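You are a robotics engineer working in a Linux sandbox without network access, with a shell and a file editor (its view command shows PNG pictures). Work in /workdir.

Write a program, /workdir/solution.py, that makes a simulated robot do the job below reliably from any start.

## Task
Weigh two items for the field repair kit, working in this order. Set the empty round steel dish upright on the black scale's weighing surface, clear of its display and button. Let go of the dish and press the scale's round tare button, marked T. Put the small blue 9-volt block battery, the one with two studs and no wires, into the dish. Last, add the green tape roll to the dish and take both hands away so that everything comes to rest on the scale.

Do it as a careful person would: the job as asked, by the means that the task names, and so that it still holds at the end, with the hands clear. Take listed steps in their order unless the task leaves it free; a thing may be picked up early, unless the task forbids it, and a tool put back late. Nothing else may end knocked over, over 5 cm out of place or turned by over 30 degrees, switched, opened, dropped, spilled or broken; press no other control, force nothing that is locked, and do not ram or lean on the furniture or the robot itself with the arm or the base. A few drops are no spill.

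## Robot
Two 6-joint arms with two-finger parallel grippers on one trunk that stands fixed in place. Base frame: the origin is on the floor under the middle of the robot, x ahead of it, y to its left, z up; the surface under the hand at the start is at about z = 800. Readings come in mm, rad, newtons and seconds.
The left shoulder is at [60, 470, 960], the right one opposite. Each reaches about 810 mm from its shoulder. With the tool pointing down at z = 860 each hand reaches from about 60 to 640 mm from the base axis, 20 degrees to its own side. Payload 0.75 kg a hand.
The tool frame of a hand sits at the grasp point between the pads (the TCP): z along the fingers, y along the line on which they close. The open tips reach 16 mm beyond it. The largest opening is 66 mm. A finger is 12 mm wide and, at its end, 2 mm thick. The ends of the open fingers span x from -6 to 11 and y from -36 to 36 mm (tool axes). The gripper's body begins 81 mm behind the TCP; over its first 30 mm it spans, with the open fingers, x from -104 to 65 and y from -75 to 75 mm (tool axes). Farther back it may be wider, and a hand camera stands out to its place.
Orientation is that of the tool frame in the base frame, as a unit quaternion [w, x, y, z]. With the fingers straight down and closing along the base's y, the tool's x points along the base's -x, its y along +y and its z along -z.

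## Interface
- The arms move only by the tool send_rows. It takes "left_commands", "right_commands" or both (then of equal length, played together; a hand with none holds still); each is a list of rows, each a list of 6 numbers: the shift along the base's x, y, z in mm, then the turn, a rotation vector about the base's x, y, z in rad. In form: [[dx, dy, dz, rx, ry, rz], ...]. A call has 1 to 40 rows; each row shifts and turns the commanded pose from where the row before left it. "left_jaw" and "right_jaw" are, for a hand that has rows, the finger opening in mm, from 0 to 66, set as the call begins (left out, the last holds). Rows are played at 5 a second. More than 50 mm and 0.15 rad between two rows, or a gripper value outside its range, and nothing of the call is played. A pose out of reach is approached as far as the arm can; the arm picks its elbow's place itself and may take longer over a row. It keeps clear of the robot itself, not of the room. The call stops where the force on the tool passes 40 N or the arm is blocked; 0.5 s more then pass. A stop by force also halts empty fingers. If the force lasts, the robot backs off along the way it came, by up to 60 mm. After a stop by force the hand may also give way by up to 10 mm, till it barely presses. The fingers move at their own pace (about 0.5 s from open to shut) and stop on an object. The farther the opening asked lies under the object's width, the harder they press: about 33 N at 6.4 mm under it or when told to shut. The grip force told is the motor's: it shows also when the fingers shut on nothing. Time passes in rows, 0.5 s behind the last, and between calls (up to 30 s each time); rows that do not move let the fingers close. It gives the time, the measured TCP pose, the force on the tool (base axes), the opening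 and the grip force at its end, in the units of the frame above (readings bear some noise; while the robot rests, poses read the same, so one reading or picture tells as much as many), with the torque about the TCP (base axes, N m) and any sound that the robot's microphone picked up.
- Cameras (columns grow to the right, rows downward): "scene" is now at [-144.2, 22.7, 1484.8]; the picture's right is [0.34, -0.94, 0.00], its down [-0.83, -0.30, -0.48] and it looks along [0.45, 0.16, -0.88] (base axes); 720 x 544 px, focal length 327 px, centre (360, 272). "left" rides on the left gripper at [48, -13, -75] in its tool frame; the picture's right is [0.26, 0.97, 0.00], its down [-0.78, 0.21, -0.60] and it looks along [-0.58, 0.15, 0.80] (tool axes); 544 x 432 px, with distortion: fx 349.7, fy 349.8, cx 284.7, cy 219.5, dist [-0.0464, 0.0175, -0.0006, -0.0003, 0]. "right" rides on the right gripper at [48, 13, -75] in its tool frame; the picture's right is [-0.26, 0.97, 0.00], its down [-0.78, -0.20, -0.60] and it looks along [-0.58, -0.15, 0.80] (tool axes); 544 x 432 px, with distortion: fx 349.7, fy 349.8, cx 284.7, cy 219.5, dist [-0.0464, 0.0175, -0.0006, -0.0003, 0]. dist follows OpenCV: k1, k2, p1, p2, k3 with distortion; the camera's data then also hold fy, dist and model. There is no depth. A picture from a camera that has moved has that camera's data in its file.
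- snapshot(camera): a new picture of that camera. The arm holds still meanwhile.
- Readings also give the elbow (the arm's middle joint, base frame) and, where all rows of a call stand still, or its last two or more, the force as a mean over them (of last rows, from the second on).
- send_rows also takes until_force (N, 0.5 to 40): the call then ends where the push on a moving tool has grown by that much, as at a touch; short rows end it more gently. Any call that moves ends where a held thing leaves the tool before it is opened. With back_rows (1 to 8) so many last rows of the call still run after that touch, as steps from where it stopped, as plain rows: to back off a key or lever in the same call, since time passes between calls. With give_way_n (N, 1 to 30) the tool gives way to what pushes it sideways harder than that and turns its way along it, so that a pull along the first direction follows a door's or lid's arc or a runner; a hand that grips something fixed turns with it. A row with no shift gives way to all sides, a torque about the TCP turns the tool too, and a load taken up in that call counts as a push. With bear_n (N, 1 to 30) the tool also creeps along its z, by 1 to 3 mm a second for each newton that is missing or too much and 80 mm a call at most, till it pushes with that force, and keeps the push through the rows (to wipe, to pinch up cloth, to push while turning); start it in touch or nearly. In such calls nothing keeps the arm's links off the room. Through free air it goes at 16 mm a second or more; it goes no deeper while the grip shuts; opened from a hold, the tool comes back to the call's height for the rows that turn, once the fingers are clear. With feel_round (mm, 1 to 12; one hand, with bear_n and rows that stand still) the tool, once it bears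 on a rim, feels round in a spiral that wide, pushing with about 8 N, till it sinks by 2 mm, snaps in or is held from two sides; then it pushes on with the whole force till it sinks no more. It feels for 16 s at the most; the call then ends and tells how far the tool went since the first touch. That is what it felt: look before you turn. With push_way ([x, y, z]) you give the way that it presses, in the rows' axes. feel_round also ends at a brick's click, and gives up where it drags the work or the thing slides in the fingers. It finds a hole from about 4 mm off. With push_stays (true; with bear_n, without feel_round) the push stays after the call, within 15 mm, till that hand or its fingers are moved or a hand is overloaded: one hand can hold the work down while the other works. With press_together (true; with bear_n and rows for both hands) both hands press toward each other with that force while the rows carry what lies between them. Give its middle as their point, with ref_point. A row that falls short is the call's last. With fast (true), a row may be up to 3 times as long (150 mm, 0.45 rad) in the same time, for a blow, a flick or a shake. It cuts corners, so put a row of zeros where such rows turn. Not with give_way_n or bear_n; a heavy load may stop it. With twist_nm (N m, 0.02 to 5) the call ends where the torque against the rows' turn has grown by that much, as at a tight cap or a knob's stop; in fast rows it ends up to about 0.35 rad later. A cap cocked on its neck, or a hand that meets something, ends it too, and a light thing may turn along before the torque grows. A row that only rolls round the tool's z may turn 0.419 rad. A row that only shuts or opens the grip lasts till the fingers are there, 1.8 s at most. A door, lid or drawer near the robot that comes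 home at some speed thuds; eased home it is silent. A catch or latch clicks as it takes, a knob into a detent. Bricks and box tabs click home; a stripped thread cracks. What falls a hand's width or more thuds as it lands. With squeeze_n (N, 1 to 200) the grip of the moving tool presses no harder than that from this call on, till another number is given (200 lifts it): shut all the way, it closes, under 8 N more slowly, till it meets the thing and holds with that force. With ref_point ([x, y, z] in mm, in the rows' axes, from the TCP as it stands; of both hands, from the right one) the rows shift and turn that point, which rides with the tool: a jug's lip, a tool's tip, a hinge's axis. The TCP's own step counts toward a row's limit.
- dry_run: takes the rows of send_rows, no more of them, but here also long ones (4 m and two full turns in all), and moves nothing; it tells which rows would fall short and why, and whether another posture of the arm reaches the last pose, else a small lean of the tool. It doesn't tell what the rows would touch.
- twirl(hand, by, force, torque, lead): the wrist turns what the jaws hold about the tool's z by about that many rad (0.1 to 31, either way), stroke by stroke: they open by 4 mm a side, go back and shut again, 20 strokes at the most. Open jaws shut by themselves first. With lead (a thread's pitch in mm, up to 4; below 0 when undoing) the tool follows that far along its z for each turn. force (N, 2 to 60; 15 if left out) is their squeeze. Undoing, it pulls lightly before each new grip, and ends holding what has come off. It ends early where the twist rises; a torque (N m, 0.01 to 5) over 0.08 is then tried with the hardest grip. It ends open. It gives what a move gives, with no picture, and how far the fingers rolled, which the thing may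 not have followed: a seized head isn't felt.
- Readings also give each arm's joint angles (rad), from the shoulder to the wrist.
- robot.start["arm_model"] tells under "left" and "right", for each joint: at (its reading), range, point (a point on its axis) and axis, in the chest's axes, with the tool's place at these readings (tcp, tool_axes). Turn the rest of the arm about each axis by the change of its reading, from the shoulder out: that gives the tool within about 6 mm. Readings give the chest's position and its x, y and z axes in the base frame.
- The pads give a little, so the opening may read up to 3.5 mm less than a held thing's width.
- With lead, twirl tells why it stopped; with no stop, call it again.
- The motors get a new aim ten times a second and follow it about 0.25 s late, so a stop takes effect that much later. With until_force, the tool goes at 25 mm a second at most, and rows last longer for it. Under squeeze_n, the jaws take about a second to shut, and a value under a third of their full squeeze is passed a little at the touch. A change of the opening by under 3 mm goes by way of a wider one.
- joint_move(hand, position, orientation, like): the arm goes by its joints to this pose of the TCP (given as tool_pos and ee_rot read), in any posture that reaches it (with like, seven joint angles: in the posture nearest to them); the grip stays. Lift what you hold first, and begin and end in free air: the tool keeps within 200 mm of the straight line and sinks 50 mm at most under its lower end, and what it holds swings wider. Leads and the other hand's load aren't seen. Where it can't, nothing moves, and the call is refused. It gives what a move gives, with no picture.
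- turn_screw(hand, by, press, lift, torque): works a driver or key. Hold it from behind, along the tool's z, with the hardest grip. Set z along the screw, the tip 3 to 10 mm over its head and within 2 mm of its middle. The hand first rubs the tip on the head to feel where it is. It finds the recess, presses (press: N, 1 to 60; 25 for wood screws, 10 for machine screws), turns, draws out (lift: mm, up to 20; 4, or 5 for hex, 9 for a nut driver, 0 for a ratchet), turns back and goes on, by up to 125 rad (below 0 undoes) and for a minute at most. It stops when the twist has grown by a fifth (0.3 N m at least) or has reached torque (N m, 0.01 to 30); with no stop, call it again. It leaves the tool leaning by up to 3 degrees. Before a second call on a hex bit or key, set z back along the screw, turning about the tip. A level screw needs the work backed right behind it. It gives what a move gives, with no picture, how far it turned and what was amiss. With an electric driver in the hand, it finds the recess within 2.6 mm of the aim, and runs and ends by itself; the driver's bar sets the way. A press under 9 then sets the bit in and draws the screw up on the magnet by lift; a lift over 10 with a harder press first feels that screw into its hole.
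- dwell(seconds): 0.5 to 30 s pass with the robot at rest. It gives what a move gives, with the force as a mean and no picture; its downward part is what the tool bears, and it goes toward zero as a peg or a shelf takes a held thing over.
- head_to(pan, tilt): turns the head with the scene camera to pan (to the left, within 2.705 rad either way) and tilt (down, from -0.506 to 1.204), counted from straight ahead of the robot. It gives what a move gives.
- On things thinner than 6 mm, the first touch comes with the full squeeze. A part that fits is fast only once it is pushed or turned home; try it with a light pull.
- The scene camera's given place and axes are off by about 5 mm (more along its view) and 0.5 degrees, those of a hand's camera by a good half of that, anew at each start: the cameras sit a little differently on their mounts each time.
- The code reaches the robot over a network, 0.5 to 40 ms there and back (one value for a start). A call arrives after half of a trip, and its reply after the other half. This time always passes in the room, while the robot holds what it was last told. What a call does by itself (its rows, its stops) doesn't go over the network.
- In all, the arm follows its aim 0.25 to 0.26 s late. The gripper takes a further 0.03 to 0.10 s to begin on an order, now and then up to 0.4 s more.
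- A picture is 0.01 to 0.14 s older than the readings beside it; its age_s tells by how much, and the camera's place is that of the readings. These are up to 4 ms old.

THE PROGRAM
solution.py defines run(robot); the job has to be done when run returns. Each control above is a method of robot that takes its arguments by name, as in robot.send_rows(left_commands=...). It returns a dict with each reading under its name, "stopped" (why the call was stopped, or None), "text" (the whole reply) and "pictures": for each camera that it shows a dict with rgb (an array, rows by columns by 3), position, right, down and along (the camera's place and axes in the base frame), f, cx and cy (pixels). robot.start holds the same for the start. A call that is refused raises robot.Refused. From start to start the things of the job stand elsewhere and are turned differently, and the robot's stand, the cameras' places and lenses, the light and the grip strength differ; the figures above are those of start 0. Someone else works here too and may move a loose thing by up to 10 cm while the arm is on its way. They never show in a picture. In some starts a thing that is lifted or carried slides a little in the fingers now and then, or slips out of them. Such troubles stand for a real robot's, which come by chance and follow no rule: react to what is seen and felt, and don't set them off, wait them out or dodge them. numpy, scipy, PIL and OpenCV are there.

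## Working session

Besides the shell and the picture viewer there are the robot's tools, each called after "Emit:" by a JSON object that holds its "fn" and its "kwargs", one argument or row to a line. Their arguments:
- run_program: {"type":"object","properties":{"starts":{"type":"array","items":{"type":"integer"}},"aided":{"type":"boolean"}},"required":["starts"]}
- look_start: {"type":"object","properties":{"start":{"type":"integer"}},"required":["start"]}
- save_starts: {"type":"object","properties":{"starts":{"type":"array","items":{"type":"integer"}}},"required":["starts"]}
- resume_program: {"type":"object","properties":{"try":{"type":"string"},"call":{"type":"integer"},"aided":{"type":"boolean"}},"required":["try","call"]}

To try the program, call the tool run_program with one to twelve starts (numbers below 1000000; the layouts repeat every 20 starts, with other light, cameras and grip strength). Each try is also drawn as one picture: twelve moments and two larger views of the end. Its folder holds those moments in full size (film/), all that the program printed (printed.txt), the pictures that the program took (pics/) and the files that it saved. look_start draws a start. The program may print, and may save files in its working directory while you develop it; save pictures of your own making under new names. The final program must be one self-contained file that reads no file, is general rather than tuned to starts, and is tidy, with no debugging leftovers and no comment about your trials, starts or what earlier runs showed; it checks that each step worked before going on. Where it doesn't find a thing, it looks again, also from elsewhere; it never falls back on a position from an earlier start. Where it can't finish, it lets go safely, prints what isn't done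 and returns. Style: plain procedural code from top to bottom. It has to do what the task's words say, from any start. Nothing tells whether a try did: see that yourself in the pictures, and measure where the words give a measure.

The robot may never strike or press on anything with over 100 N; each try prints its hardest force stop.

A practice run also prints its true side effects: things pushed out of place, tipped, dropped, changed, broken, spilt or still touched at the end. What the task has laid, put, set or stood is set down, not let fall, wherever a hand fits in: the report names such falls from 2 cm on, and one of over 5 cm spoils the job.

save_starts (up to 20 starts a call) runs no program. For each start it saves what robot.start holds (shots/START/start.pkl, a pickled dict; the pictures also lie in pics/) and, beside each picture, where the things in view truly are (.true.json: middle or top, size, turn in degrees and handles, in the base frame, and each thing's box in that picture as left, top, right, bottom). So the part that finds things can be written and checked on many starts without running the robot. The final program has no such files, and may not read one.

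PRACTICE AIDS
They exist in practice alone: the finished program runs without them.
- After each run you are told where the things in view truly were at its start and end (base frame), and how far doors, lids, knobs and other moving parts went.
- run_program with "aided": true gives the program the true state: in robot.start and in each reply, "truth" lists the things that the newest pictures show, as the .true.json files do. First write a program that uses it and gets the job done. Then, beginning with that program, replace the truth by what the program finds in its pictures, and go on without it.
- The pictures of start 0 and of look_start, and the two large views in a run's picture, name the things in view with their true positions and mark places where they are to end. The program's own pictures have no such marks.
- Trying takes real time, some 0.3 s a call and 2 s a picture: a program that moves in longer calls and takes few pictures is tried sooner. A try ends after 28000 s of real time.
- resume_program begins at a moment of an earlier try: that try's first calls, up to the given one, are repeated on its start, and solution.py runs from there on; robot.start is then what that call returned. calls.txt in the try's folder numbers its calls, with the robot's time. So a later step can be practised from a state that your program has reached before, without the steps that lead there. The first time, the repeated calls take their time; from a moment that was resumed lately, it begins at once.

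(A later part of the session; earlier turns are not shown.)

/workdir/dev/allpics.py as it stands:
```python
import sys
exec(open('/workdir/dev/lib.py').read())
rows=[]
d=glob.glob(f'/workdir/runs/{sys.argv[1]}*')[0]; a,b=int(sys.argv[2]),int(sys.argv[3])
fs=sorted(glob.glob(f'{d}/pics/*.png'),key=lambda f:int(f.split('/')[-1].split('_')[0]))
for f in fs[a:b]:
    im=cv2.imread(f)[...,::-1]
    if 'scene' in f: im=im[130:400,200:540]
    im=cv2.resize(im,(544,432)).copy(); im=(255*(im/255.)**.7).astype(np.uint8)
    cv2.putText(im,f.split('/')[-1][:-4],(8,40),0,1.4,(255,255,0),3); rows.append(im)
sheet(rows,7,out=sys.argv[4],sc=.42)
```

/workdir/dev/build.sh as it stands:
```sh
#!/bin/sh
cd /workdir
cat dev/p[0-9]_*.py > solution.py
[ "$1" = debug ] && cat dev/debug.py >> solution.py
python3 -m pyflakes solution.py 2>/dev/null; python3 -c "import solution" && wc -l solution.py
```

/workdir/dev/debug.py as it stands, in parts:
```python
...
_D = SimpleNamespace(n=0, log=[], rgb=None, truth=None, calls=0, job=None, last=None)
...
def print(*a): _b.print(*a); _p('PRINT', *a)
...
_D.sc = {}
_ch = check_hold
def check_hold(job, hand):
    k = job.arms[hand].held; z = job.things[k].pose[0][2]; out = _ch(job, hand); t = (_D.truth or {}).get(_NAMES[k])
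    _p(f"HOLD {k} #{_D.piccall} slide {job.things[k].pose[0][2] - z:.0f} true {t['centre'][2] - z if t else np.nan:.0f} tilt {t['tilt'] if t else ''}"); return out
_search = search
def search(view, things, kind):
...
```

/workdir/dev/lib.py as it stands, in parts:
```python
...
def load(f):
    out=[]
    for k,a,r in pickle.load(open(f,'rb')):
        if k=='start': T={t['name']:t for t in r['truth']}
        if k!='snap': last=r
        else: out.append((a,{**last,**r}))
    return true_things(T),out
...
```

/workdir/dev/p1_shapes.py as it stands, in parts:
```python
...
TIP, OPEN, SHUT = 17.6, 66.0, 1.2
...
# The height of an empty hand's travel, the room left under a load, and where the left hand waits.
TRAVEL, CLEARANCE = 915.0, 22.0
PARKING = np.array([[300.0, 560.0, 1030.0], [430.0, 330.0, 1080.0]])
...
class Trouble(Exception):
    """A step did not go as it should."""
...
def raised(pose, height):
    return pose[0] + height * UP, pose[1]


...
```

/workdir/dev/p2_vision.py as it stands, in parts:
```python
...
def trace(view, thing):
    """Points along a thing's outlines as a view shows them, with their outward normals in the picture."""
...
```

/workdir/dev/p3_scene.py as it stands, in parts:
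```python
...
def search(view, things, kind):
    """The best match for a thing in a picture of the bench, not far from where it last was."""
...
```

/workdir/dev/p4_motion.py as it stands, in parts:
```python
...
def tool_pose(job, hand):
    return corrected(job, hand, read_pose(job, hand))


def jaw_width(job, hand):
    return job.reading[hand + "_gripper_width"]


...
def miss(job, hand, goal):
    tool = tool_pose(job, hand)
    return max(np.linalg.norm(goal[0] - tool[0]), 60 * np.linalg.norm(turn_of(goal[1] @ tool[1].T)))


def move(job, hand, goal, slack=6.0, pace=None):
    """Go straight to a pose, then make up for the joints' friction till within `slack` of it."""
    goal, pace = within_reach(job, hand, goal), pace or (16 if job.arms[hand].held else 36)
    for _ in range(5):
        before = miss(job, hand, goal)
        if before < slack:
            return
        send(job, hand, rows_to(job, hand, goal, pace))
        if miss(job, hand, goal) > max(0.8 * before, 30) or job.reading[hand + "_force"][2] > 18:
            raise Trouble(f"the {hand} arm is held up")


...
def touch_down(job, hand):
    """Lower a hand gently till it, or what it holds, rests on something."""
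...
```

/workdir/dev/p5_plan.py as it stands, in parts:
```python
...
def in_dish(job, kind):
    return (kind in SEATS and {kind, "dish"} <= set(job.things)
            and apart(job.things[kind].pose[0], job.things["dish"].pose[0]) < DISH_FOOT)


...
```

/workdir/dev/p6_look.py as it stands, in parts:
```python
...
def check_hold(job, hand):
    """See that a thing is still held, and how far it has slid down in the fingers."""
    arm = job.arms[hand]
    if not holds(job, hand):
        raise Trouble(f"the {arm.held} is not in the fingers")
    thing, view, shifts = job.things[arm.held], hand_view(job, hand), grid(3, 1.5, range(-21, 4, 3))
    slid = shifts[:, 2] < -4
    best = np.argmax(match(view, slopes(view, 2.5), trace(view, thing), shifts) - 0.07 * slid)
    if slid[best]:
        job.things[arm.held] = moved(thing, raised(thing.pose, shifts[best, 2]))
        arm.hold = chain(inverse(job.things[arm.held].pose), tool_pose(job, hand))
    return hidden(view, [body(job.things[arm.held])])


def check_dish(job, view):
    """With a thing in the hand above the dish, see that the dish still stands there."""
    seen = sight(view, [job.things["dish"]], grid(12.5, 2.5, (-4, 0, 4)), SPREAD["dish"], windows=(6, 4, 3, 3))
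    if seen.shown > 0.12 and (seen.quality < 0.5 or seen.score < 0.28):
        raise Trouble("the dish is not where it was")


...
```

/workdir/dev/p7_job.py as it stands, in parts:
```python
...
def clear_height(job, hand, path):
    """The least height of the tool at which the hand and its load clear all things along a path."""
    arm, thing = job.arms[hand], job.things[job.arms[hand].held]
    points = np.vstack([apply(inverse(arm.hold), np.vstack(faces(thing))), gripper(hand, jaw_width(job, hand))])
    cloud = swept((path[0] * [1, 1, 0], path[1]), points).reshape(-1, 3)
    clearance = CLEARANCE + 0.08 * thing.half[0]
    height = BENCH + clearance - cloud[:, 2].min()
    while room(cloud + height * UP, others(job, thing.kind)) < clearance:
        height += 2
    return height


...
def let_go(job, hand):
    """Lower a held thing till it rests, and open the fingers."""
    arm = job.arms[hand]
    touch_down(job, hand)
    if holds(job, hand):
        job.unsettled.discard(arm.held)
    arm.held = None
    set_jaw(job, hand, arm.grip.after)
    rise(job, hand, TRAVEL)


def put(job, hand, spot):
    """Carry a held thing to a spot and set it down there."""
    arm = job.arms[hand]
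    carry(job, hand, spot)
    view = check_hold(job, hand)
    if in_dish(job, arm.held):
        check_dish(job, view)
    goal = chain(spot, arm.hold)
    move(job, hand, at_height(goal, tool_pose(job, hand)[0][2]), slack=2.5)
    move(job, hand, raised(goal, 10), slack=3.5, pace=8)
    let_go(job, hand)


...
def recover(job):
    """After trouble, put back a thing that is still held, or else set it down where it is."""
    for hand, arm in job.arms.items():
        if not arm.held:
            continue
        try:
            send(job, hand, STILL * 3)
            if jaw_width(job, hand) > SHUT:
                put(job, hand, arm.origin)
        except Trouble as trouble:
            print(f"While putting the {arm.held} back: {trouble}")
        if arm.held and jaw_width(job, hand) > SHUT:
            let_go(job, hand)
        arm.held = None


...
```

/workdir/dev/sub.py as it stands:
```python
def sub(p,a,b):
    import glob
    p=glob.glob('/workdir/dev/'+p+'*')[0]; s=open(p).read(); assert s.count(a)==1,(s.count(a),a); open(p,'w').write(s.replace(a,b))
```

View /tmp/a.png

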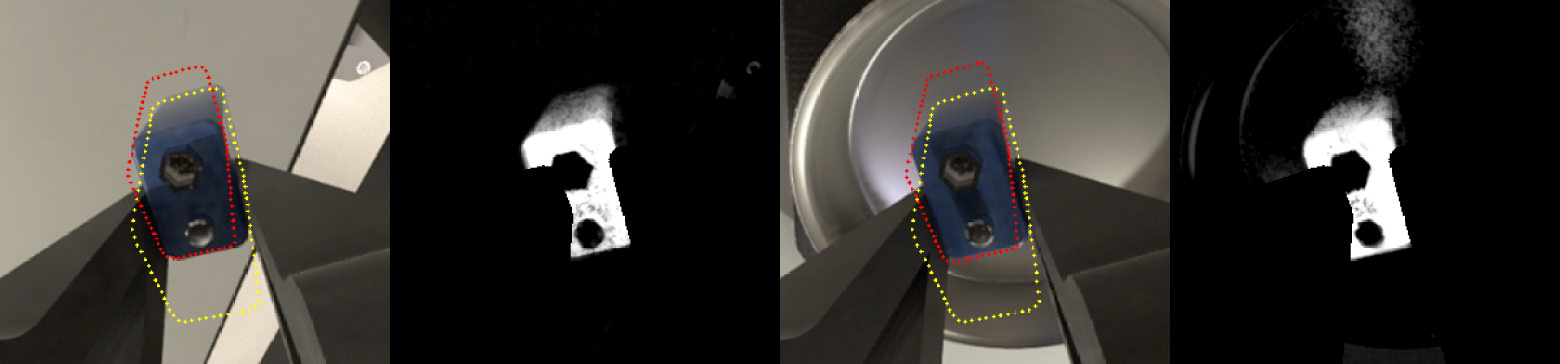

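```bash
cd /workdir; python3 - <<'EOF'
exec(open('dev/sub.py').read())
sub('p6_','''trace(view, thing), shifts) - 0.07 * slid)''','''trace(view, thing), shifts) * (1 - 0.15 * slid))''')
s=open('dev/debug.py').read()
s=s.replace('''_ch = check_hold
''','''_ch = check_hold
_m = match
def match(view, gradients, outline, shifts):
    out = _m(view, gradients, outline, shifts); _D.m = (out, shifts); return out
''').replace('''tilt {t['tilt'] if t else ''}"); return out''','''tilt {t['tilt'] if t else ''} stay {_D.m[0][_D.m[1][:, 2] > -4].max():.2f} slid {_D.m[0][_D.m[1][:, 2] < -4].max():.2f}"); return out''')
open('dev/debug.py','w').write(s)
EOF
sh dev/build.sh debug
```

```text
1262 solution.py
```

Emit:
{"fn": "run_program", "kwargs": {
  "starts": [521,542,411,5,6,401],
  "aided": true
}}

```text
start 521: the program ran to its end; ended at 319 s after 199 calls; force stops 0; side effects: none; picture: runs/038_start521/film.png
truly, at the start (base frame, mm): parts dish middle [311.0, 55.0, 821.0], turned -143.0 degrees; parts scale pan top [398.0, -150.0, 818.0], turned -90.0 degrees; parts scale tare button middle [294.0, -205.0, 819.0], slid to -0.0 (shut 0.0, open 2.0); block battery middle [348.0, 205.0, 824.0], turned -93.0 degrees; insulating tape middle [377.0, 345.0, 809.0], turned 44.0 degrees; parts scale middle [380.0, -150.0, 809.0], turned -90.0 degrees; red battery plug middle [658.0, -59.0, 846.0], turned 162.0 degrees; black pack lead middle [674.0, -2.0, 851.0]; red pack lead middle [675.0, -2.0, 852.0]; purple battery pack middle [669.0, 5.0, 843.0], turned -88.0 degrees; black sleeved pack cable middle [654.0, 38.0, 834.0]; LED strip offcut middle [644.0, 38.0, 804.0]; axle carrier middle [676.0, 7.0, 823.0], turned -89.0 degrees; red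 balance lead middle [671.0, 50.0, 845.0]; clear balance plug middle [666.0, 76.0, 848.0], turned -151.0 degrees; sleeved voltage regulator middle [695.0, 5.0, 840.0], turned -90.0 degrees
truly, at the end (base frame, mm): parts dish middle [396.0, -149.0, 839.0], turned 173.0 degrees; parts scale pan top [398.0, -150.0, 818.0], turned -90.0 degrees; parts scale tare button middle [294.0, -205.0, 819.0], slid to -0.0 (shut 0.0, open 2.0); block battery middle [431.0, -128.0, 856.0], turned -150.0 degrees; insulating tape middle [376.0, -149.0, 841.0], turned 29.0 degrees; bare spare frame middle [585.0, -604.0, 801.0], turned -70.0 degrees; flux brush middle [579.0, 600.0, 805.0], turned -10.0 degrees; purple pasted board middle [565.0, 715.0, 806.0], turned -98.0 degrees; bare spare frame middle [584.0, -730.0, 801.0], turned -20.0 degrees; blue heat-proof board middle [575.0, 780.0, 802.0], turned -90.0 degrees; yellow spare pack middle [670.0, -465.0, 808.0], turned 0.0 degrees
truly, parts that move: parts scale tare button slides from 0 (shut) to 2 (open) mm: -0 at the start, -0 to 2 on the way, -0 at the end
END calls 199 cpu 72

start 542: the program ran to its end; ended at 364 s after 228 calls; force stops 0; side effects: none; picture: runs/038_start542/film.png
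truly, at the start (base frame, mm): parts dish middle [480.0, 94.0, 821.0], turned -67.0 degrees; parts scale pan top [448.0, -150.0, 818.0], turned -90.0 degrees; parts scale tare button middle [344.0, -205.0, 819.0], slid to -0.0 (shut 0.0, open 2.0); block battery middle [385.0, 300.0, 824.0], turned 96.0 degrees; insulating tape middle [528.0, 245.0, 809.0], turned -100.0 degrees; parts scale middle [430.0, -150.0, 809.0], turned -90.0 degrees
truly, at the end (base frame, mm): parts dish middle [447.0, -149.0, 839.0], turned -6.0 degrees; parts scale pan top [448.0, -150.0, 818.0], turned -90.0 degrees; parts scale tare button middle [344.0, -205.0, 819.0], slid to -0.0 (shut 0.0, open 2.0); block battery middle [479.0, -128.0, 856.0], turned 119.0 degrees; insulating tape middle [429.0, -136.0, 841.0], turned -96.0 degrees; bare spare frame middle [635.0, -604.0, 801.0], turned -70.0 degrees; flux brush middle [630.0, 600.0, 805.0], turned -10.0 degrees; purple pasted board middle [615.0, 715.0, 806.0], turned -98.0 degrees
truly, parts that move: parts scale tare button slides from 0 (shut) to 2 (open) mm: -0 at the start, -0 to 2 on the way, -0 at the end
Trying again, as the tape is not where it was.
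END calls 228 cpu 84

start 411: the program ran to its end; ended at 453 s after 317 calls; force stops 0; side effects: none; picture: runs/038_start411/film.png
truly, at the start (base frame, mm): parts dish middle [334.0, 128.0, 821.0], turned -78.0 degrees; parts scale pan top [398.0, -100.0, 818.0], turned -90.0 degrees; parts scale tare button middle [294.0, -155.0, 819.0], slid to -0.0 (shut 0.0, open 2.0); block battery middle [361.0, 296.0, 824.0], turned 140.0 degrees; insulating tape middle [465.0, 388.0, 809.0], turned 101.0 degrees; parts scale middle [380.0, -100.0, 809.0], turned -90.0 degrees; red battery plug middle [658.0, -9.0, 846.0], turned 162.0 degrees; black pack lead middle [674.0, 47.0, 851.0]; red pack lead middle [675.0, 47.0, 852.0]; purple battery pack middle [669.0, 54.0, 843.0], turned -88.0 degrees; LED strip offcut middle [644.0, 88.0, 804.0]; axle carrier middle [676.0, 57.0, 823.0], turned -89.0 degrees; sleeved voltage regulator middle [695.0, 55.0, 840.0], turned -90.0 degrees; clear balance plug middle [666.0, 126.0, 848.0], turned -151.0 degrees
truly, at the end (base frame, mm): parts dish middle [401.0, -100.0, 839.0], turned -135.0 degrees; parts scale pan top [398.0, -100.0, 818.0], turned -90.0 degrees; parts scale tare button middle [294.0, -155.0, 819.0], slid to -0.0 (shut 0.0, open 2.0); block battery middle [425.0, -65.0, 856.0], turned 59.0 degrees; insulating tape middle [383.0, -102.0, 841.0], turned 74.0 degrees; bare spare frame middle [585.0, -554.0, 801.0], turned -70.0 degrees; bare spare frame middle [584.0, -680.0, 801.0], turned -20.0 degrees; flux brush middle [580.0, 650.0, 805.0], turned -10.0 degrees; purple pasted board middle [565.0, 765.0, 806.0], turned -98.0 degrees; yellow spare pack middle [670.0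, -415.0, 808.0], turned 0.0 degrees
truly, parts that move: parts scale tare button slides from 0 (shut) to 2 (open) mm: -0 at the start, -0 to 2 on the way, -0 at the end
Trying again, as the right arm is held up.
END calls 317 cpu 91

start 5: the program ran to its end; ended at 421 s after 270 calls; force stops 0; side effects: none; picture: runs/038_start5/film.png
truly, at the start (base frame, mm): parts dish middle [351.0, 44.0, 821.0], turned -15.0 degrees; parts scale pan top [398.0, -150.0, 818.0], turned -90.0 degrees; parts scale tare button middle [294.0, -205.0, 819.0], slid to -0.0 (shut 0.0, open 2.0); block battery middle [354.0, 343.0, 824.0], turned 56.0 degrees; insulating tape middle [435.0, 253.0, 809.0], turned -72.0 degrees; parts scale middle [380.0, -150.0, 809.0], turned -90.0 degrees; red battery plug middle [658.0, -59.0, 846.0], turned 162.0 degrees; black pack lead middle [674.0, -2.0, 851.0]; red pack lead middle [675.0, -2.0, 852.0]; purple battery pack middle [669.0, 5.0, 843.0], turned -88.0 degrees; black sleeved pack cable middle [654.0, 38.0, 834.0]; LED strip offcut middle [644.0, 38.0, 804.0]; axle carrier middle [676.0, 7.0, 823.0], turned -89.0 degrees; red balance lead middle [671.0, 50.0, 845.0]; sleeved voltage regulator middle [695.0, 5.0, 840.0], turned -90.0 degrees; clear balance plug middle [666.0, 76.0, 848.0], turned -151.0 degrees
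truly, at the end (base frame, mm): parts dish middle [398.0, -147.0, 839.0], turned -67.0 degrees; parts scale pan top [398.0, -150.0, 818.0], turned -90.0 degrees; parts scale tare button middle [294.0, -205.0, 819.0], slid to -0.0 (shut 0.0, open 2.0); block battery middle [359.0, -168.0, 856.0], turned 31.0 degrees; insulating tape middle [419.0, -144.0, 841.0], turned -179.0 degrees; bare spare frame middle [585.0, -604.0, 801.0], turned -70.0 degrees; flux brush middle [579.0, 600.0, 805.0], turned -10.0 degrees; purple pasted board middle [565.0, 715.0, 806.0], turned -98.0 degrees; bare spare frame middle [584.0, -730.0, 801.0], turned -20.0 degrees; blue heat-proof board middle [575.0, 780.0, 802.0], turned -90.0 degrees; yellow spare pack middle [670.0, -465.0, 808.0], turned 0.0 degrees
truly, parts that move: parts scale tare button slides from 0 (shut) to 2 (open) mm: -0 at the start, -0 to 2 on the way, -0 at the end
Trying again, as the dish is not where it was.
END calls 270 cpu 95

start 6: the program ran to its end; ended at 346 s after 234 calls; force stops 0; side effects: none; picture: runs/038_start6/film.png
truly, at the start (base frame, mm): parts dish middle [428.0, 184.0, 821.0], turned 93.0 degrees; parts scale pan top [448.0, -50.0, 818.0], turned -90.0 degrees; parts scale tare button middle [344.0, -105.0, 819.0], slid to -0.0 (shut 0.0, open 2.0); block battery middle [314.0, 186.0, 824.0], turned -1.0 degrees; insulating tape middle [488.0, 409.0, 809.0], turned -59.0 degrees; parts scale middle [430.0, -50.0, 809.0], turned -90.0 degrees; red battery plug middle [708.0, 41.0, 846.0], turned 162.0 degrees; black pack lead middle [724.0, 97.0, 851.0]; red pack lead middle [725.0, 97.0, 852.0]; purple battery pack middle [719.0, 104.0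, 843.0], turned -88.0 degrees; LED strip offcut middle [694.0, 138.0, 804.0]; axle carrier middle [726.0, 107.0, 823.0], turned -89.0 degrees; clear balance plug middle [716.0, 176.0, 848.0], turned -151.0 degrees; sleeved voltage regulator middle [745.0, 105.0, 840.0], turned -90.0 degrees
truly, at the end (base frame, mm): parts dish middle [449.0, -48.0, 839.0], turned 118.0 degrees; parts scale pan top [448.0, -50.0, 818.0], turned -90.0 degrees; parts scale tare button middle [344.0, -105.0, 819.0], slid to -0.0 (shut 0.0, open 2.0); block battery middle [431.0, -20.0, 856.0], turned -60.0 degrees; insulating tape middle [451.0, -69.0, 841.0], turned -105.0 degrees; bare spare frame middle [635.0, -504.0, 801.0], turned -70.0 degrees; bare spare frame middle [634.0, -630.0, 801.0], turned -20.0 degrees; flux brush middle [630.0, 700.0, 805.0], turned -10.0 degrees
truly, parts that move: parts scale tare button slides from 0 (shut) to 2 (open) mm: -0 at the start, -0 to 2 on the way, -0 at the end
END calls 234 cpu 68

start 401: the program ran to its end; ended at 466 s after 295 calls; force stops 0; side effects: none; picture: runs/038_start401/film.png
truly, at the start (base frame, mm): parts dish middle [311.0, 55.0, 821.0], turned -143.0 degrees; parts scale pan top [398.0, -150.0, 818.0], turned -90.0 degrees; parts scale tare button middle [294.0, -205.0, 819.0], slid to -0.0 (shut 0.0, open 2.0); block battery middle [348.0, 205.0, 824.0], turned -93.0 degrees; insulating tape middle [377.0, 345.0, 809.0], turned 44.0 degrees; parts scale middle [380.0, -150.0, 809.0], turned -90.0 degrees; red battery plug middle [658.0, -59.0, 846.0], turned 162.0 degrees; black pack lead middle [674.0, -3.0, 851.0]; red pack lead middle [675.0, -3.0, 852.0]; purple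 battery pack middle [669.0, 4.0, 843.0], turned -88.0 degrees; black sleeved pack cable middle [654.0, 37.0, 834.0]; LED strip offcut middle [644.0, 38.0, 804.0]; axle carrier middle [676.0, 7.0, 823.0], turned -89.0 degrees; red balance lead middle [671.0, 50.0, 845.0]; clear balance plug middle [666.0, 76.0, 848.0], turned -151.0 degrees; sleeved voltage regulator middle [695.0, 5.0, 840.0], turned -90.0 degrees
truly, at the end (base frame, mm): parts dish middle [394.0, -152.0, 839.0], turned 163.0 degrees; parts scale pan top [398.0, -150.0, 818.0], turned -90.0 degrees; parts scale tare button middle [294.0, -205.0, 819.0], slid to -0.0 (shut 0.0, open 2.0); block battery middle [364.0, -170.0, 856.0], turned -151.0 degrees; insulating tape middle [415.0, -141.0, 841.0], turned -7.0 degrees; bare spare frame middle [585.0, -604.0, 801.0], turned -70.0 degrees; flux brush middle [580.0, 600.0, 805.0], turned -10.0 degrees; purple pasted board middle [565.0, 715.0, 806.0], turned -98.0 degrees; bare spare frame middle [584.0, -730.0, 801.0], turned -20.0 degrees; blue heat-proof board middle [575.0, 780.0, 802.0], turned -90.0 degrees; yellow spare pack middle [670.0, -465.0, 808.0], turned 0.0 degrees
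truly, parts that move: parts scale tare button slides from 0 (shut) to 2 (open) mm: -0 at the start, -0 to 2 on the way, -0 at the end
Trying again, as the dish is not where it was.
Trying again, as the dish is not where it was.
Trying again, as the dish is not where it was.
END calls 295 cpu 102
```

```bash
cd /workdir; for d in runs/038*; do echo "== $d"; grep -A1 "^CHECK_DISH" $d/debug.txt | grep ^SEE | sed -E 's/half\[[^]]*\]//; s/p\[[^]]*\]//; s/true.*err/err/' | cut -c1-120; grep -B2 "^PRINT Trying" $d/debug.txt | sed -E 's/half\[[^]]*\]//' | cut -c1-190; done; echo; grep -H "^HOLD" runs/038*/debug.txt | sed 's|runs/038_start||; s|/debug.txt:HOLD||' | awk '$5!=0 || $7<-5 || $11<0.3'; grep -h "^HOLD" runs/038*/debug.txt | wc -l
```

```text
== runs/038_start401
SEE 19 #130 right dish  d[-0.2  2.5  4.9] r[ 0.   0.4 -0. ]  s0.68 q0.98 v0.36 err[0.8 6.6 4.4]
SEE 31 #198 right dish  d[0.4 2.7 1.5] r[0. 0. 0.]  s0.28 q1.00 v0.14 err[1.4 6.7 1. ]
SEE 37 #241 right dish  d[ 8.9 10.  -3.2] r[ 0.1 -0.1 -0. ]  s0.31 q0.46 v0.17 err[10.  14.2 -3.7]
SEE 43 #281 right dish  d[0.5 2.6 1.4] r[0. 0. 0.]  s0.31 q1.00 v0.15 err[1.5 7.2 0.9]
LOOK right dish
SEE 3 #15 right dish p[302.2  62.9 821. ] d[-8.2  3.  -0. ] r[ 0. -0. -0.]  s-0.02 q0.03 v0.27 true [405.0, 23.0, 821.0] tilt 0 err[-102.8   39.9   -0. ]
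PRINT Trying again, as the dish is not where it was.
--
CHECK_DISH .
SEE 31 #198 right dish p[ 395.4 -145.3  840. ] d[0.4 2.7 1.5] r[0. 0. 0.]  s0.28 q1.00 v0.14 true [394.0, -152.0, 839.0] tilt 0 err[1.4 6.7 1. ]
PRINT Trying again, as the dish is not where it was.
--
CHECK_DISH .
SEE 37 #241 right dish p[ 404.  -137.8  835.3] d[ 8.9 10.  -3.2] r[ 0.1 -0.1 -0. ]  s0.31 q0.46 v0.17 true [394.0, -152.0, 839.0] tilt 0 err[10.  14.2 -3.7]
PRINT Trying again, as the dish is not where it was.
== runs/038_start411
SEE 24 #218 right dish  d[-1.4 -1.1  4.9] r[-0.2 -0.   0. ]  s0.59 q1.00 v0.25 err[-2.3  1.7  4.4]
SEE 37 #303 right dish  d[ 1.2  0.  -4.2] r[ 0.1 -0.9 -0. ]  s0.48 q1.00 v0.23 err[ 0.1  2.6 -4.7]
  #39 t63.5 r n2 d[ 2.  -7.  -8.3] got[-0.6 -0.6 -1. ] p[335.7, -54.9, 869.1] F[-8.5, 0.5, 17.0] w2.7 g33.2   
  #40 t64.4 r n2 d[ 2.6 -6.4 -7.3] got[ 0.2 -1.2 -1.6] p[335.9, -56.1, 867.5] F[-9.9, 3.8, 21.7] w2.8 g32.8   
PRINT Trying again, as the right arm is held up.
== runs/038_start5
SEE 20 #146 right dish  d[5.1 3.9 1.8] r[-0.4 -2.6 -0. ]  s0.77 q0.84 v0.50 err[-3.2  8.6  1.3]
SEE 32 #216 right dish  d[14.   3.2  4.9] r[-0.2 -0.1  0. ]  s0.31 q0.47 v0.17 err[5.6 8.1 4.4]
SEE 38 #255 right dish  d[ 2.4 -3.5  2.8] r[-0.1 -0.1 -0. ]  s0.29 q0.53 v0.15 err[-6.2  1.2  2.3]
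CHECK_DISH .
SEE 32 #216 right dish p[ 403.6 -138.9  843.4] d[14.   3.2  4.9] r[-0.2 -0.1  0. ]  s0.31 q0.47 v0.17 true [398.0, -147.0, 839.0] tilt 0 err[5.6 8.1 4.4]
PRINT Trying again, as the dish is not where it was.
== runs/038_start521
SEE 16 #118 right dish  d[-0.6  0.3  3.6] r[-0.2 -0.1  0. ]  s0.53 q1.00 v0.25 err[2.2 1.8 3.1]
SEE 28 #184 right dish  d[-1.7  1.1  1.2] r[0.4 0.3 0. ]  s0.49 q1.00 v0.21 err[0.7 2.5 0.7]
== runs/038_start542
SEE 17 #123 right dish  d[ 0.2 -2.5  5. ] r[-0.2 -0.  -0. ]  s0.57 q0.95 v0.26 err[11.4  2.4  4.5]
SEE 35 #213 right dish  d[ 3.5 -1.7 -2.7] r[-0.2  0.3  0. ]  s0.42 q0.97 v0.22 err[14.7  3.4 -3.2]
LOOK left tape
SEE 23 #146 left tape p[527.9 252.  809.1] d[-6.9  5.2 -0.4] r[-0. -0. -0.]  s0.11 q0.11 v0.65 true [505.0, 299.0, 809.0] tilt 0 err[ 22.9 -47.    0.1]
PRINT Trying again, as the tape is not where it was.
== runs/038_start6
SEE 16 #123 left dish  d[-0.5 -1.6 -0.3] r[1.1 0.8 0. ]  s0.69 q0.93 v0.39 err[11.1  2.6 -0.8]
SEE 28 #216 right dish  d[ 9.7 -1.3 -1.4] r[-0.7 -0.2  0. ]  s0.54 q0.98 v0.26 err[21.1  2.7 -1.9]

401 dish #42 slide 0 true -9 tilt 4 stay 0.37 slid 0.41
401 dish #45 slide 0 true -12 tilt 4 stay 0.39 slid 0.44
401 battery #126 slide -21 true -16 tilt 5 stay 0.24 slid 0.34
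411 dish #33 slide 0 true -26 tilt 6 stay 0.47 slid 0.51
411 dish #47 slide 0 true -17 tilt 2 stay 0.49 slid 0.52
411 dish #51 slide -9 true -18 tilt 3 stay 0.25 slid 0.33
411 dish #80 slide 0 true -8 tilt 3 stay 0.37 slid 0.12
411 dish #83 slide 0 true -16 tilt 6 stay 0.36 slid 0.28
5 battery #143 slide 0 true -0 tilt 1 stay 0.25 slid 0.23
542 dish #34 slide 0 true -6 tilt 4 stay 0.40 slid 0.41
6 dish #64 slide -12 true -2 tilt 3 stay 0.43 slid 0.51
89
```

```bash
cd /workdir; awk '/^PICK/{n++} n>=1 && n<=2' runs/038_start411/debug.txt | grep -vE "^(CHECK_HOLD|LOOK|CARRY|PUT|VIEW|NEXT|SURVEY|BRING|CHOOSE|   arm)" | sed -E 's/half\[[^]]*\]//; s/ g[0-9.]+//' | cut -c1-150 | sed -n '12,95p'
```

```text
  #19 t43.5 r n3 d[ -1.4   0.8 -26.1] got[ -1.4  -1.1 -26.8] p[281.4, 80.1, 841.4] F[2.0, 4.2, 5.5] w39.9   
  #20 t44.2 r n1 d[ 0.   1.9 -5.3] got[-1.   0.7 -6.8] p[280.4, 80.8, 834.6] F[-2.5, -4.8, 4.7] w39.9   
  #21 t44.9 r n1 d[1.  1.2 1.5] got[ 0.   0.6 -0.6] p[280.4, 81.4, 834.0] F[-7.2, -16.9, 2.4] w39.9   
  #22 t45.6 r n1 d[1.  0.6 2.1] got[1.4 1.7 0.4] p[281.8, 83.1, 834.4] F[0.7, 1.0, 3.6] w39.9   
  #23 t46.5 r n1 d[-0.4 -1.1  1.7] got[-1.3 -1.7 -0.8] p[280.5, 81.4, 833.6] F[-0.2, 0.2, 2.1] w39.9   
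  #24 t47.2 r n1 d[0.9 0.6 2.5] got[ 0.  -0.1  0.1] p[280.5, 81.3, 833.7] F[-7.3, -17.8, -0.4] w39.9   
  #25 t49.1 r n4 d[0. 0. 0.] got[3.  0.8 0.9] p[283.5, 82.1, 834.6] F[2.2, 0.7, 1.3] w2.5 {'right_jaw': 0.0}  
  #26 t50.3 r n3 d[ 0.  0. 22.] got[-0.8 -3.4  4.9] p[282.7, 78.7, 839.5] F[-1.8, -5.3, -7.8] w2.3   
  #27 t51.4 r n3 d[ 0.8  3.4 17.1] got[-1.1  0.5  4.1] p[281.6, 79.2, 843.6] F[5.7, 14.7, -9.7] w2.3   
  #28 t52.3 r n2 d[ 1.9  2.9 13. ] got[ 0.3  4.1 11. ] p[281.9, 83.3, 854.6] F[-0.2, 1.0, -12.3] w2.3   
  #29 t53.3 r n2 d[ 0.   0.  25.4] got[ 1.5  2.6 24.5] p[283.4, 85.9, 879.1] F[0.5, 0.8, -12.0] w2.3   
HOLD dish #30 slide 0 true -3 tilt 3 stay 0.30 slid 0.19
  #31 t56.5 r n13 d[  54.9 -147.2    0.9] got[  54.4 -141.7   19. ] p[337.8, -55.8, 898.1] F[8.2, 19.9, -6.7] w2.3   
  #32 t57.6 r n2 d[  0.5  -5.5 -18.1] got[  1.4  -8.7 -16.9] p[339.2, -64.5, 881.2] F[8.3, 16.5, -7.0] w2.3   
HOLD dish #33 slide 0 true -26 tilt 6 stay 0.47 slid 0.51
  #34 t58.5 r n1 d[-0.9  3.2  0. ] got[-1.5  0.4 -1. ] p[337.7, -64.1, 880.2] F[-1.5, -2.6, -10.2] w2.2   
  #35 t59.3 r n1 d[0.6 2.8 1. ] got[0.3 1.5 1.6] p[338.0, -62.6, 881.8] F[-0.2, -0.6, -8.4] w2.2   
  #36 t60.4 r n3 d[  0.3   1.3 -20. ] got[ 1.8  7.  -0.9] p[339.8, -55.6, 880.9] F[3.3, 5.0, 1.5] w2.2   
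  #37 t61.5 r n3 d[ -1.5  -5.7 -19.1] got[-3.   0.2 -8. ] p[336.8, -55.4, 872.9] F[0.6, 5.9, 9.0] w2.2   
  #38 t62.4 r n2 d[  1.5  -5.9 -11.1] got[-0.5  1.1 -2.8] p[336.3, -54.3, 870.1] F[-8.6, -4.3, 12.1] w2.6   
  #39 t63.5 r n2 d[ 2.  -7.  -8.3] got[-0.6 -0.6 -1. ] p[335.7, -54.9, 869.1] F[-8.5, 0.5, 17.0] w2.7   
  #40 t64.4 r n2 d[ 2.6 -6.4 -7.3] got[ 0.2 -1.2 -1.6] p[335.9, -56.1, 867.5] F[-9.9, 3.8, 21.7] w2.8   
PRINT Trying again, as the right arm is held up.
  #41 t65.5 r n3 d[0. 0. 0.] got[ 0.3 -0.3 -0.2] p[336.2, -56.4, 867.3] F[-9.0, 2.0, 21.4] w2.8   
  #42 t66.3 r n1 d[ 0.   0.  12.1] got[ 1.3 -5.6 -0.6] p[337.5, -62.0, 866.7] F[-8.1, 3.1, 14.1] w2.7   
  #43 t67.0 r n1 d[-1.3  5.6 12.7] got[ 2.1 -3.8  1.9] p[339.6, -65.8, 868.6] F[-1.7, 5.6, 8.7] w2.6   
  #44 t67.7 r n1 d[-3.4  9.4 10.8] got[0.3 0.1 0.1] p[339.9, -65.7, 868.7] F[0.1, 0.3, 0.8] w2.6   
  #45 t68.5 r n1 d[-3.7  9.3 10.7] got[1.2 0.7 0.6] p[341.1, -65.0, 869.3] F[5.3, 5.2, -3.0] w2.5   
  #46 t69.2 r n1 d[-4.9  8.6 10.1] got[-8.   8.9  1.9] p[333.1, -56.1, 871.2] F[0.5, -1.2, -8.7] w2.5   
HOLD dish #47 slide 0 true -17 tilt 2 stay 0.49 slid 0.52
  #48 t70.1 r n1 d[0.  0.  8.2] got[-1.3  1.4  4. ] p[331.8, -54.7, 875.2] F[0.4, -0.6, -12.8] w2.5   
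  #49 t73.2 r n13 d[-49.  136.1   4.2] got[-50.1 140.2  21.8] p[281.7, 85.5, 897.0] F[-9.9, -23.7, -5.1] w2.5   
  #50 t74.3 r n2 d[  1.1  -4.1 -17.6] got[  2.4  -1.9 -14. ] p[284.1, 83.6, 883.0] F[0.2, 0.5, 2.4] w2.5   
HOLD dish #51 slide -9 true -18 tilt 3 stay 0.25 slid 0.33
  #52 t75.8 r n4 d[ -1.3  -2.1 -29.7] got[ -1.1  -1.1 -26.9] p[283.0, 82.5, 856.1] F[1.2, 3.7, 3.1] w2.5   
LET_GO right
  #53 t77.9 r n8 d[0. 0. 0.] got[-0.6  0.6 -4.5] p[282.4, 83.1, 851.6] F[1.9, 4.0, 5.6] w2.4 {'bear_n': 3, 'push_way': [0, 0, -1]}  
  #54 t80.0 r n8 d[0. 0. 0.] got[-0.2 -0.2 -0.8] p[282.2, 82.9, 850.8] F[-3.4, -8.5, 4.4] w2.4 {'bear_n': 3, 'push_way': [0, 0, -1]}  
  #55 t81.5 r n4 d[0. 0. 0.] got[ 0.6 -0.3 -2.7] p[282.8, 82.6, 848.1] F[-6.3, -18.5, 0.9] w40.2 {'right_jaw': 40.0}  
  #56 t82.4 r n2 d[ 0.   0.  64.6] got[-1.6 -5.6 34.5] p[281.2, 77.0, 882.6] F[0.0, 0.0, -7.9] w40.2   
  #57 t83.3 r n1 d[ 1.6  5.6 30.1] got[ 1.1  9.3 32.1] p[282.3, 86.3, 914.7] F[3.0, 7.2, -6.4] w40.2   
  #58 t88.2 r n22 d[  19.8 -645.5  113. ] got[  23.  -639.6  146.4] p[305.3, -553.3, 1061.1] F[-9.9, 1.8, -8.6] w40.2   
  #59 t89.0 r n1 d[ -3.2  -5.9 -33.4] got[ -3.7  -6.3 -27.3] p[301.6, -559.6, 1033.8] F[0.3, 1.4, 7.5] w40.2   
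  #60 t90.5 r n4 d[0. 0. 0.] got[-0.5 -0.2 -3.4] p[301.1, -559.8, 1030.4] F[2.5, 0.1, 6.1] w65.8 {'right_jaw': 66.0}  
   scene sc[380 -97 808]s0.73 di[332 139 821]e[1 2 0]s0.87 ba[365 296 822]e[ 4  0 -2]s0.67 ta[467 387 809]e[ 2 -1  0]s0.85
STEP dish t 91.5
WAY dish left final_spots c1.1 lean18 [398. -97. 838.]
  #63 t101.9 l n18 d[ -59.3 -611.7   13.6] got[ -61.8 -605.6   11. ] p[239.3, -47.9, 1039.1] F[-8.3, 26.4, -11.8] w66.0   
SEE 4 #64 left scale p[ 370.6 -111.4  801.3] d[ -9.5 -14.3  -7.2] r[-0.3  1.8  1.4]  s0.80 q0.99 v0.94 true [380.0, -100.0, 809.0] tilt 0 err[ -9.4 -1
PICK dish .
  #65 t105.3 l n9 d[  3.2 219.1 -56.1] got[  4.5 212.6 -54.8] p[243.8, 164.7, 984.3] F[4.4, -14.4, 3.4] w66.0   
SEE 5 #66 left dish p[327.8 151.3 820.9] d[-4.5 12.1 -0.1] r[0.3 0.2 0. ]  s0.91 q0.94 v1.00 true [331.0, 137.0, 821.0] tilt 0 err[-3.2 14.3 -0.1]
  #67 t106.9 l n3 d[ 17.3 -40.6 -78.8] got[ 18.3 -34.2 -70.8] p[262.1, 130.5, 913.5] F[1.1, 0.1, 5.4] w66.0   
  #68 t107.6 l n1 d[-1.  -6.4 -8. ] got[ -2.   -4.1 -12.3] p[260.1, 126.4, 901.2] F[-5.5, 14.2, -2.8] w66.0   
  #69 t109.1 l n4 d[0. 0. 0.] got[-0.4 -1.2  0.1] p[259.7, 125.2, 901.3] F[-5.7, 13.4, -2.5] w39.9 {'left_jaw': 40.0}  
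  #70 t109.8 l n1 d[  1.4  -1.1 -30.8] got[  0.2  -5.3 -26.4] p[259.9, 119.9, 874.9] F[0.9, -4.3, 6.8] w39.9   
  #71 t110.6 l n1 d[ 1.2  4.2 -4.4] got[ 2.2  2.9 -4.7] p[262.1, 122.8, 870.2] F[1.2, -3.4, 4.2] w39.9   
SEE 6 #72 left dish p[328. 154. 821.] d[-0.3  3.4 -0. ] r[ 0. -0.  0.]  s0.58 q0.70 v0.38 true [331.0, 137.0, 821.0] tilt 0 err[-3. 17. -0.]
  #73 t111.5 l n1 d[-1.3  4.7 -4.7] got[-2.4  4.9 -5.9] p[259.7, 127.7, 864.3] F[1.0, -4.7, 6.4] w39.9   
  #74 t112.6 l n3 d[  1.1  -0.2 -23.6] got[  1.5  -0.2 -23.8] p[261.2, 127.5, 840.5] F[0.4, -4.3, 6.2] w39.9   
  #75 t113.4 l n1 d[-0.4  0.  -5.8] got[-0.3 -0.1 -5.8] p[260.9, 127.4, 834.7] F[0.6, -4.2, 5.9] w39.9   
  #76 t114.9 l n4 d[0. 0. 0.] got[ 1.1  0.  -0.4] p[262.0, 127.4, 834.3] F[1.9, -6.4, 8.7] w3.7 {'left_jaw': 0.0}  
  #77 t116.0 l n3 d[ 0.  0. 22.] got[-5.3  8.4  4.5] p[256.7, 135.8, 838.8] F[-1.4, 1.9, -11.5] w3.7   
  #78 t117.2 l n3 d[ 5.3 -8.4 17.5] got[ 5.3 -7.3 13.5] p[262.0, 128.5, 852.3] F[-1.5, 0.7, -12.3] w3.4   
  #79 t118.1 l n2 d[ 0.   0.  27.3] got[ 1.5 -2.  28. ] p[263.5, 126.5, 880.3] F[-1.5, 2.7, -14.1] w3.4   
HOLD dish #80 slide 0 true -8 tilt 3 stay 0.37 slid 0.12
  #81 t121.4 l n13 d[  83.1 -180.7   -0.7] got[  83.6 -182.3    5.1] p[347.1, -55.8, 885.4] F[-13.4, 25.1, -4.7] w2.9   
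  #82 t122.1 l n1 d[-0.5  1.6 -5.8] got[ 2.7  0.2 -3.7] p[349.8, -55.6, 881.7] F[6.0, -9.4, 3.3] w2.9   
HOLD dish #83 slide 0 true -16 tilt 6 stay 0.36 slid 0.28
  #84 t123.0 l n1 d[-3.2  1.4  0. ] got[-3.6  1.8 -5.9] p[346.2, -53.8, 875.8] F[8.3, -14.0, 0.3] w2.1   
  #85 t123.7 l n1 d[ 0.4 -0.4  5.9] got[ 0.2  0.1 -0.6] p[346.4, -53.7, 875.2] F[10.8, -18.5, -2.1] w2.1   
  #86 t124.5 l n1 d[ 0.2 -0.5  6.5] got[-1.7 -0.2 -0.3] p[344.7, -53.9, 874.9] F[12.8, -24.2, -3.6] w2.1   
  #87 t125.2 l n1 d[ 1.9 -0.3  6.8] got[0.8 0.4 0.1] p[345.5, -53.5, 875.0] F[11.0, -19.6, -5.5] w2.1   
  #88 t125.9 l n1 d[ 1.1 -0.7  6.7] got[ 0.2 -0.2  3.3] p[345.7, -53.7, 878.3] F[5.5, -11.8, -8.3] w2.1   
  #89 t127.1 l n3 d[  0.9  -0.5 -16.8] got[ 1.6 -1.7 -6.8] p[347.3, -55.4, 871.5] F[13.4, -26.5, -2.0] w2.3   
  #90 t128.0 l n2 d[ -0.7   1.2 -10. ] got[ 0.2  0.7 -0.8] p[347.5, -54.7, 870.7] F[-2.9, 6.7, -5.8] w2.3   
  #91 t128.9 l n2 d[-0.9  0.5 -9.2] got[-0.4  0.4  0.2] p[347.1, -54.3, 870.9] F[-8.4, 17.8, -3.2] w2.3   
  #92 t129.8 l n2 d[-0.5  0.1 -9.4] got[ 0.4  0.  -0.9] p[347.5, -54.3, 870.0] F[-11.6, 25.3, 1.0] w2.4   
  #93 t130.8 l n2 d[-0.9  0.1 -8.5] got[ 1.8 -2.4 -1. ] p[349.3, -56.7, 869.0] F[-13.6, 27.3, 6.8] w2.4   
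LET_GO left
  #94 t132.9 l n8 d[0. 0. 0.] got[ 0.2 -0.4  0. ] p[349.5, -57.1, 869.0] F[-11.9, 23.4, 6.3] w2.4 {'bear_n': 3, 'push_way': [0, 0, -1]}  
  #95 t135.0 l n8 d[0. 0. 0.] got[-0.1 -0.2  0.2] p[349.4, -57.3, 869.2] F[-7.4, 14.5, 4.6] w2.4 {'bear_n': 3, 'push_way': [0, 0, -1]}  
  #96 t136.7 l n4 d[0. 0. 0.] got[-0.9  0.1 -4.8] p[348.5, -57.2, 864.4] F[-1.8, 7.0, 2.5] w40.4 {'left_jaw': 40.0}  
  #97 t137.7 l n2 d[ 0.   0.  47.5] got[ 0.1  0.9 26.9] p[348.6, -56.3, 891.3] F[-4.7, 9.6, -7.3] w40.4   
```

```bash
cd /workdir; python3 dev/allpics.py 038_start411 7 21 /tmp/b.png
```

```text
(no output)
```

View /tmp/b.png

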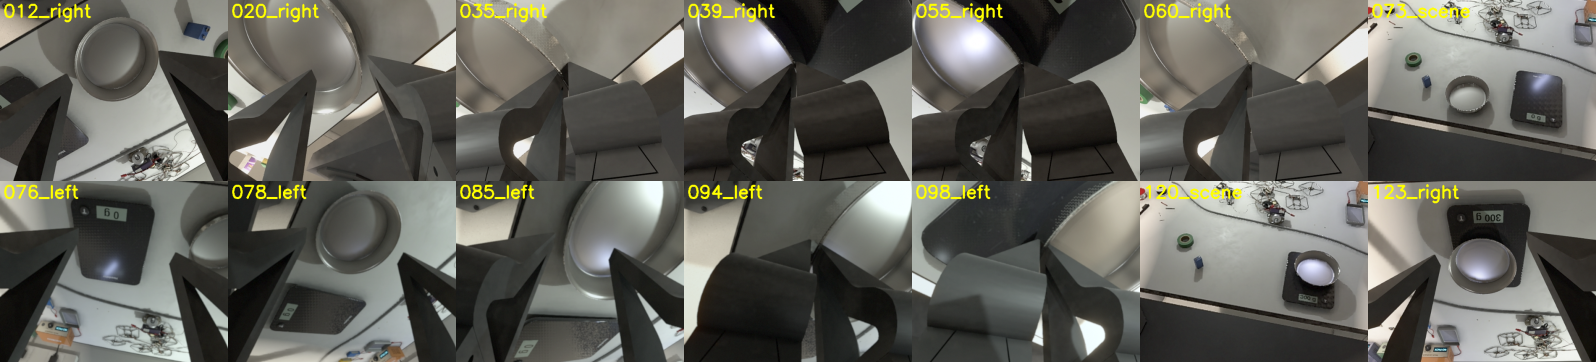

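```bash
cd /workdir; cat > /tmp/pd.py <<'EOF'
import glob,re,numpy as np,pickle
F={};H={}
for f in sorted(glob.glob('runs/01[5-9]*/debug.txt')+glob.glob('runs/02[0-7]*/debug.txt')+glob.glob('runs/03[028]*/debug.txt')):
    L=open(f).read().split('\n')
    for i,l in enumerate(L):
        if not l.startswith('LET_GO'): continue
        j=max(k for k in range(i) if L[k].startswith('HOLD')) if any(x.startswith('HOLD') for x in L[:i]) else None
        if j is None: continue
        kind=L[j].split()[1]
        g=lambda l,k:np.array(re.search(' '+k+r'\[([^\]]*)\]',l).group(1).replace(',',' ').split(),float)
        mv=[x for x in L[j:i] if x.startswith('  #')]
        td=[x for x in L[i+1:i+14] if x.startswith('  #')]; td=td[:[('bear_n' in x) for x in td+['']].index(False)]
        if not mv or not td: continue
        F.setdefault(kind,[]).append(max(g(x,'F')[2] for x in mv)); H.setdefault(kind,[]).append(g(mv[-1],'p')[2]-g(td[-1],'p')[2])
for k in F: print(k,len(F[k]),'max Fz pct 50/90/97/100',np.percentile(F[k],[50,90,97,100]).round(1),'creep mm pct 0/3/10/50/100',np.percentile(H[k],[0,3,10,50,100]).round(1))
P,N=pickle.load(open('/tmp/cd2.pkl','rb'))['free']
for t in (.6,.65,.7,.75):
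    al=lambda X:(X[:,2]>.12)&(X[:,0]+X[:,1]<t)
    print(t,al(P).mean(),al(N).reshape(-1,6).mean(0).round(2))
EOF
python3 /tmp/pd.py
```

```text
battery 61 max Fz pct 50/90/97/100 [ 5.3  6.   6.5 16.1] creep mm pct 0/3/10/50/100 [ 0.1  1.9  5.4  8.2 16. ]
tape 77 max Fz pct 50/90/97/100 [5.4 6.2 6.3 6.5] creep mm pct 0/3/10/50/100 [ 2.6  4.5  5.7  8.3 14. ]
dish 55 max Fz pct 50/90/97/100 [2.9 3.9 6.9 7.3] creep mm pct 0/3/10/50/100 [-0.2 -0.1  5.   8.7 21.7]
0.6 0.0 [0.23 0.53 0.61 0.66 0.62 0.53]
0.65 0.0 [0.33 0.62 0.66 0.69 0.62 0.56]
0.7 0.0 [0.36 0.66 0.7  0.72 0.67 0.59]
0.75 0.0 [0.5  0.8  0.81 0.72 0.67 0.62]
```

```bash
cd /workdir; python3 - <<'EOF'
exec(open('dev/sub.py').read())
sub('p1_','TRAVEL, CLEARANCE = 915.0, 22.0','TRAVEL, CLEARANCE = 915.0, 25.0')
sub('p7_','CLEARANCE + 0.08 * thing.half[0]','CLEARANCE + 0.13 * thing.half[0]')
sub('p6_','seen.shown > 0.12 and (seen.quality < 0.5 or seen.score < 0.28)','seen.shown > 0.12 and seen.score + seen.quality < 0.7')
sub('p4_','''def move(job, hand, goal, slack=6.0, pace=None):
    """Go straight to a pose, then make up for the joints' friction till within `slack` of it."""
''','''def move(job, hand, goal, slack=6.0, pace=None, touch=np.inf):
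    """Go straight to a pose, then make up for the joints' friction till within `slack` of it.

    A push from below of more than `touch` newtons ends the move where it is."""
''')
sub('p4_','''        if miss(job, hand, goal) > max(0.8 * before, 30) or job.reading[hand + "_force"][2] > 18:
''','''        push = job.reading[hand + "_force"][2]
        if push > touch:
            return
        if push > 18 or miss(job, hand, goal) > max(0.8 * before, 30):
''')
sub('p7_','''    """Lower a held thing till it rests, and open the fingers."""
    arm = job.arms[hand]
    touch_down(job, hand)
''','''    """Open the fingers round a thing that rests, and take the hand up."""
    arm = job.arms[hand]
''')
sub('p7_','''    """Carry a held thing to a spot and set it down there."""''','''    """Carry a held thing to a spot and set it down there. One that has slid in the fingers touches early."""''')
sub('p7_','''    move(job, hand, raised(goal, 10), slack=3.5, pace=8)
    let_go(job, hand)
''','''    move(job, hand, raised(goal, 10), slack=3.5, pace=8, touch=10)
    touch_down(job, hand)
    if in_dish(job, arm.held) and tool_pose(job, hand)[0][2] > goal[0][2] + 22:
        raise Trouble(f"the {arm.held} has not reached the dish's floor")
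    let_go(job, hand)
''')
sub('p7_','''        if arm.held and jaw_width(job, hand) > SHUT:
            let_go(job, hand)
''','''        if arm.held and jaw_width(job, hand) > SHUT:
            touch_down(job, hand)
            let_go(job, hand)
''')
EOF
sh dev/build.sh debug; awk 'length>120' dev/p[0-9]_*.py
```

```text
1270 solution.py
```

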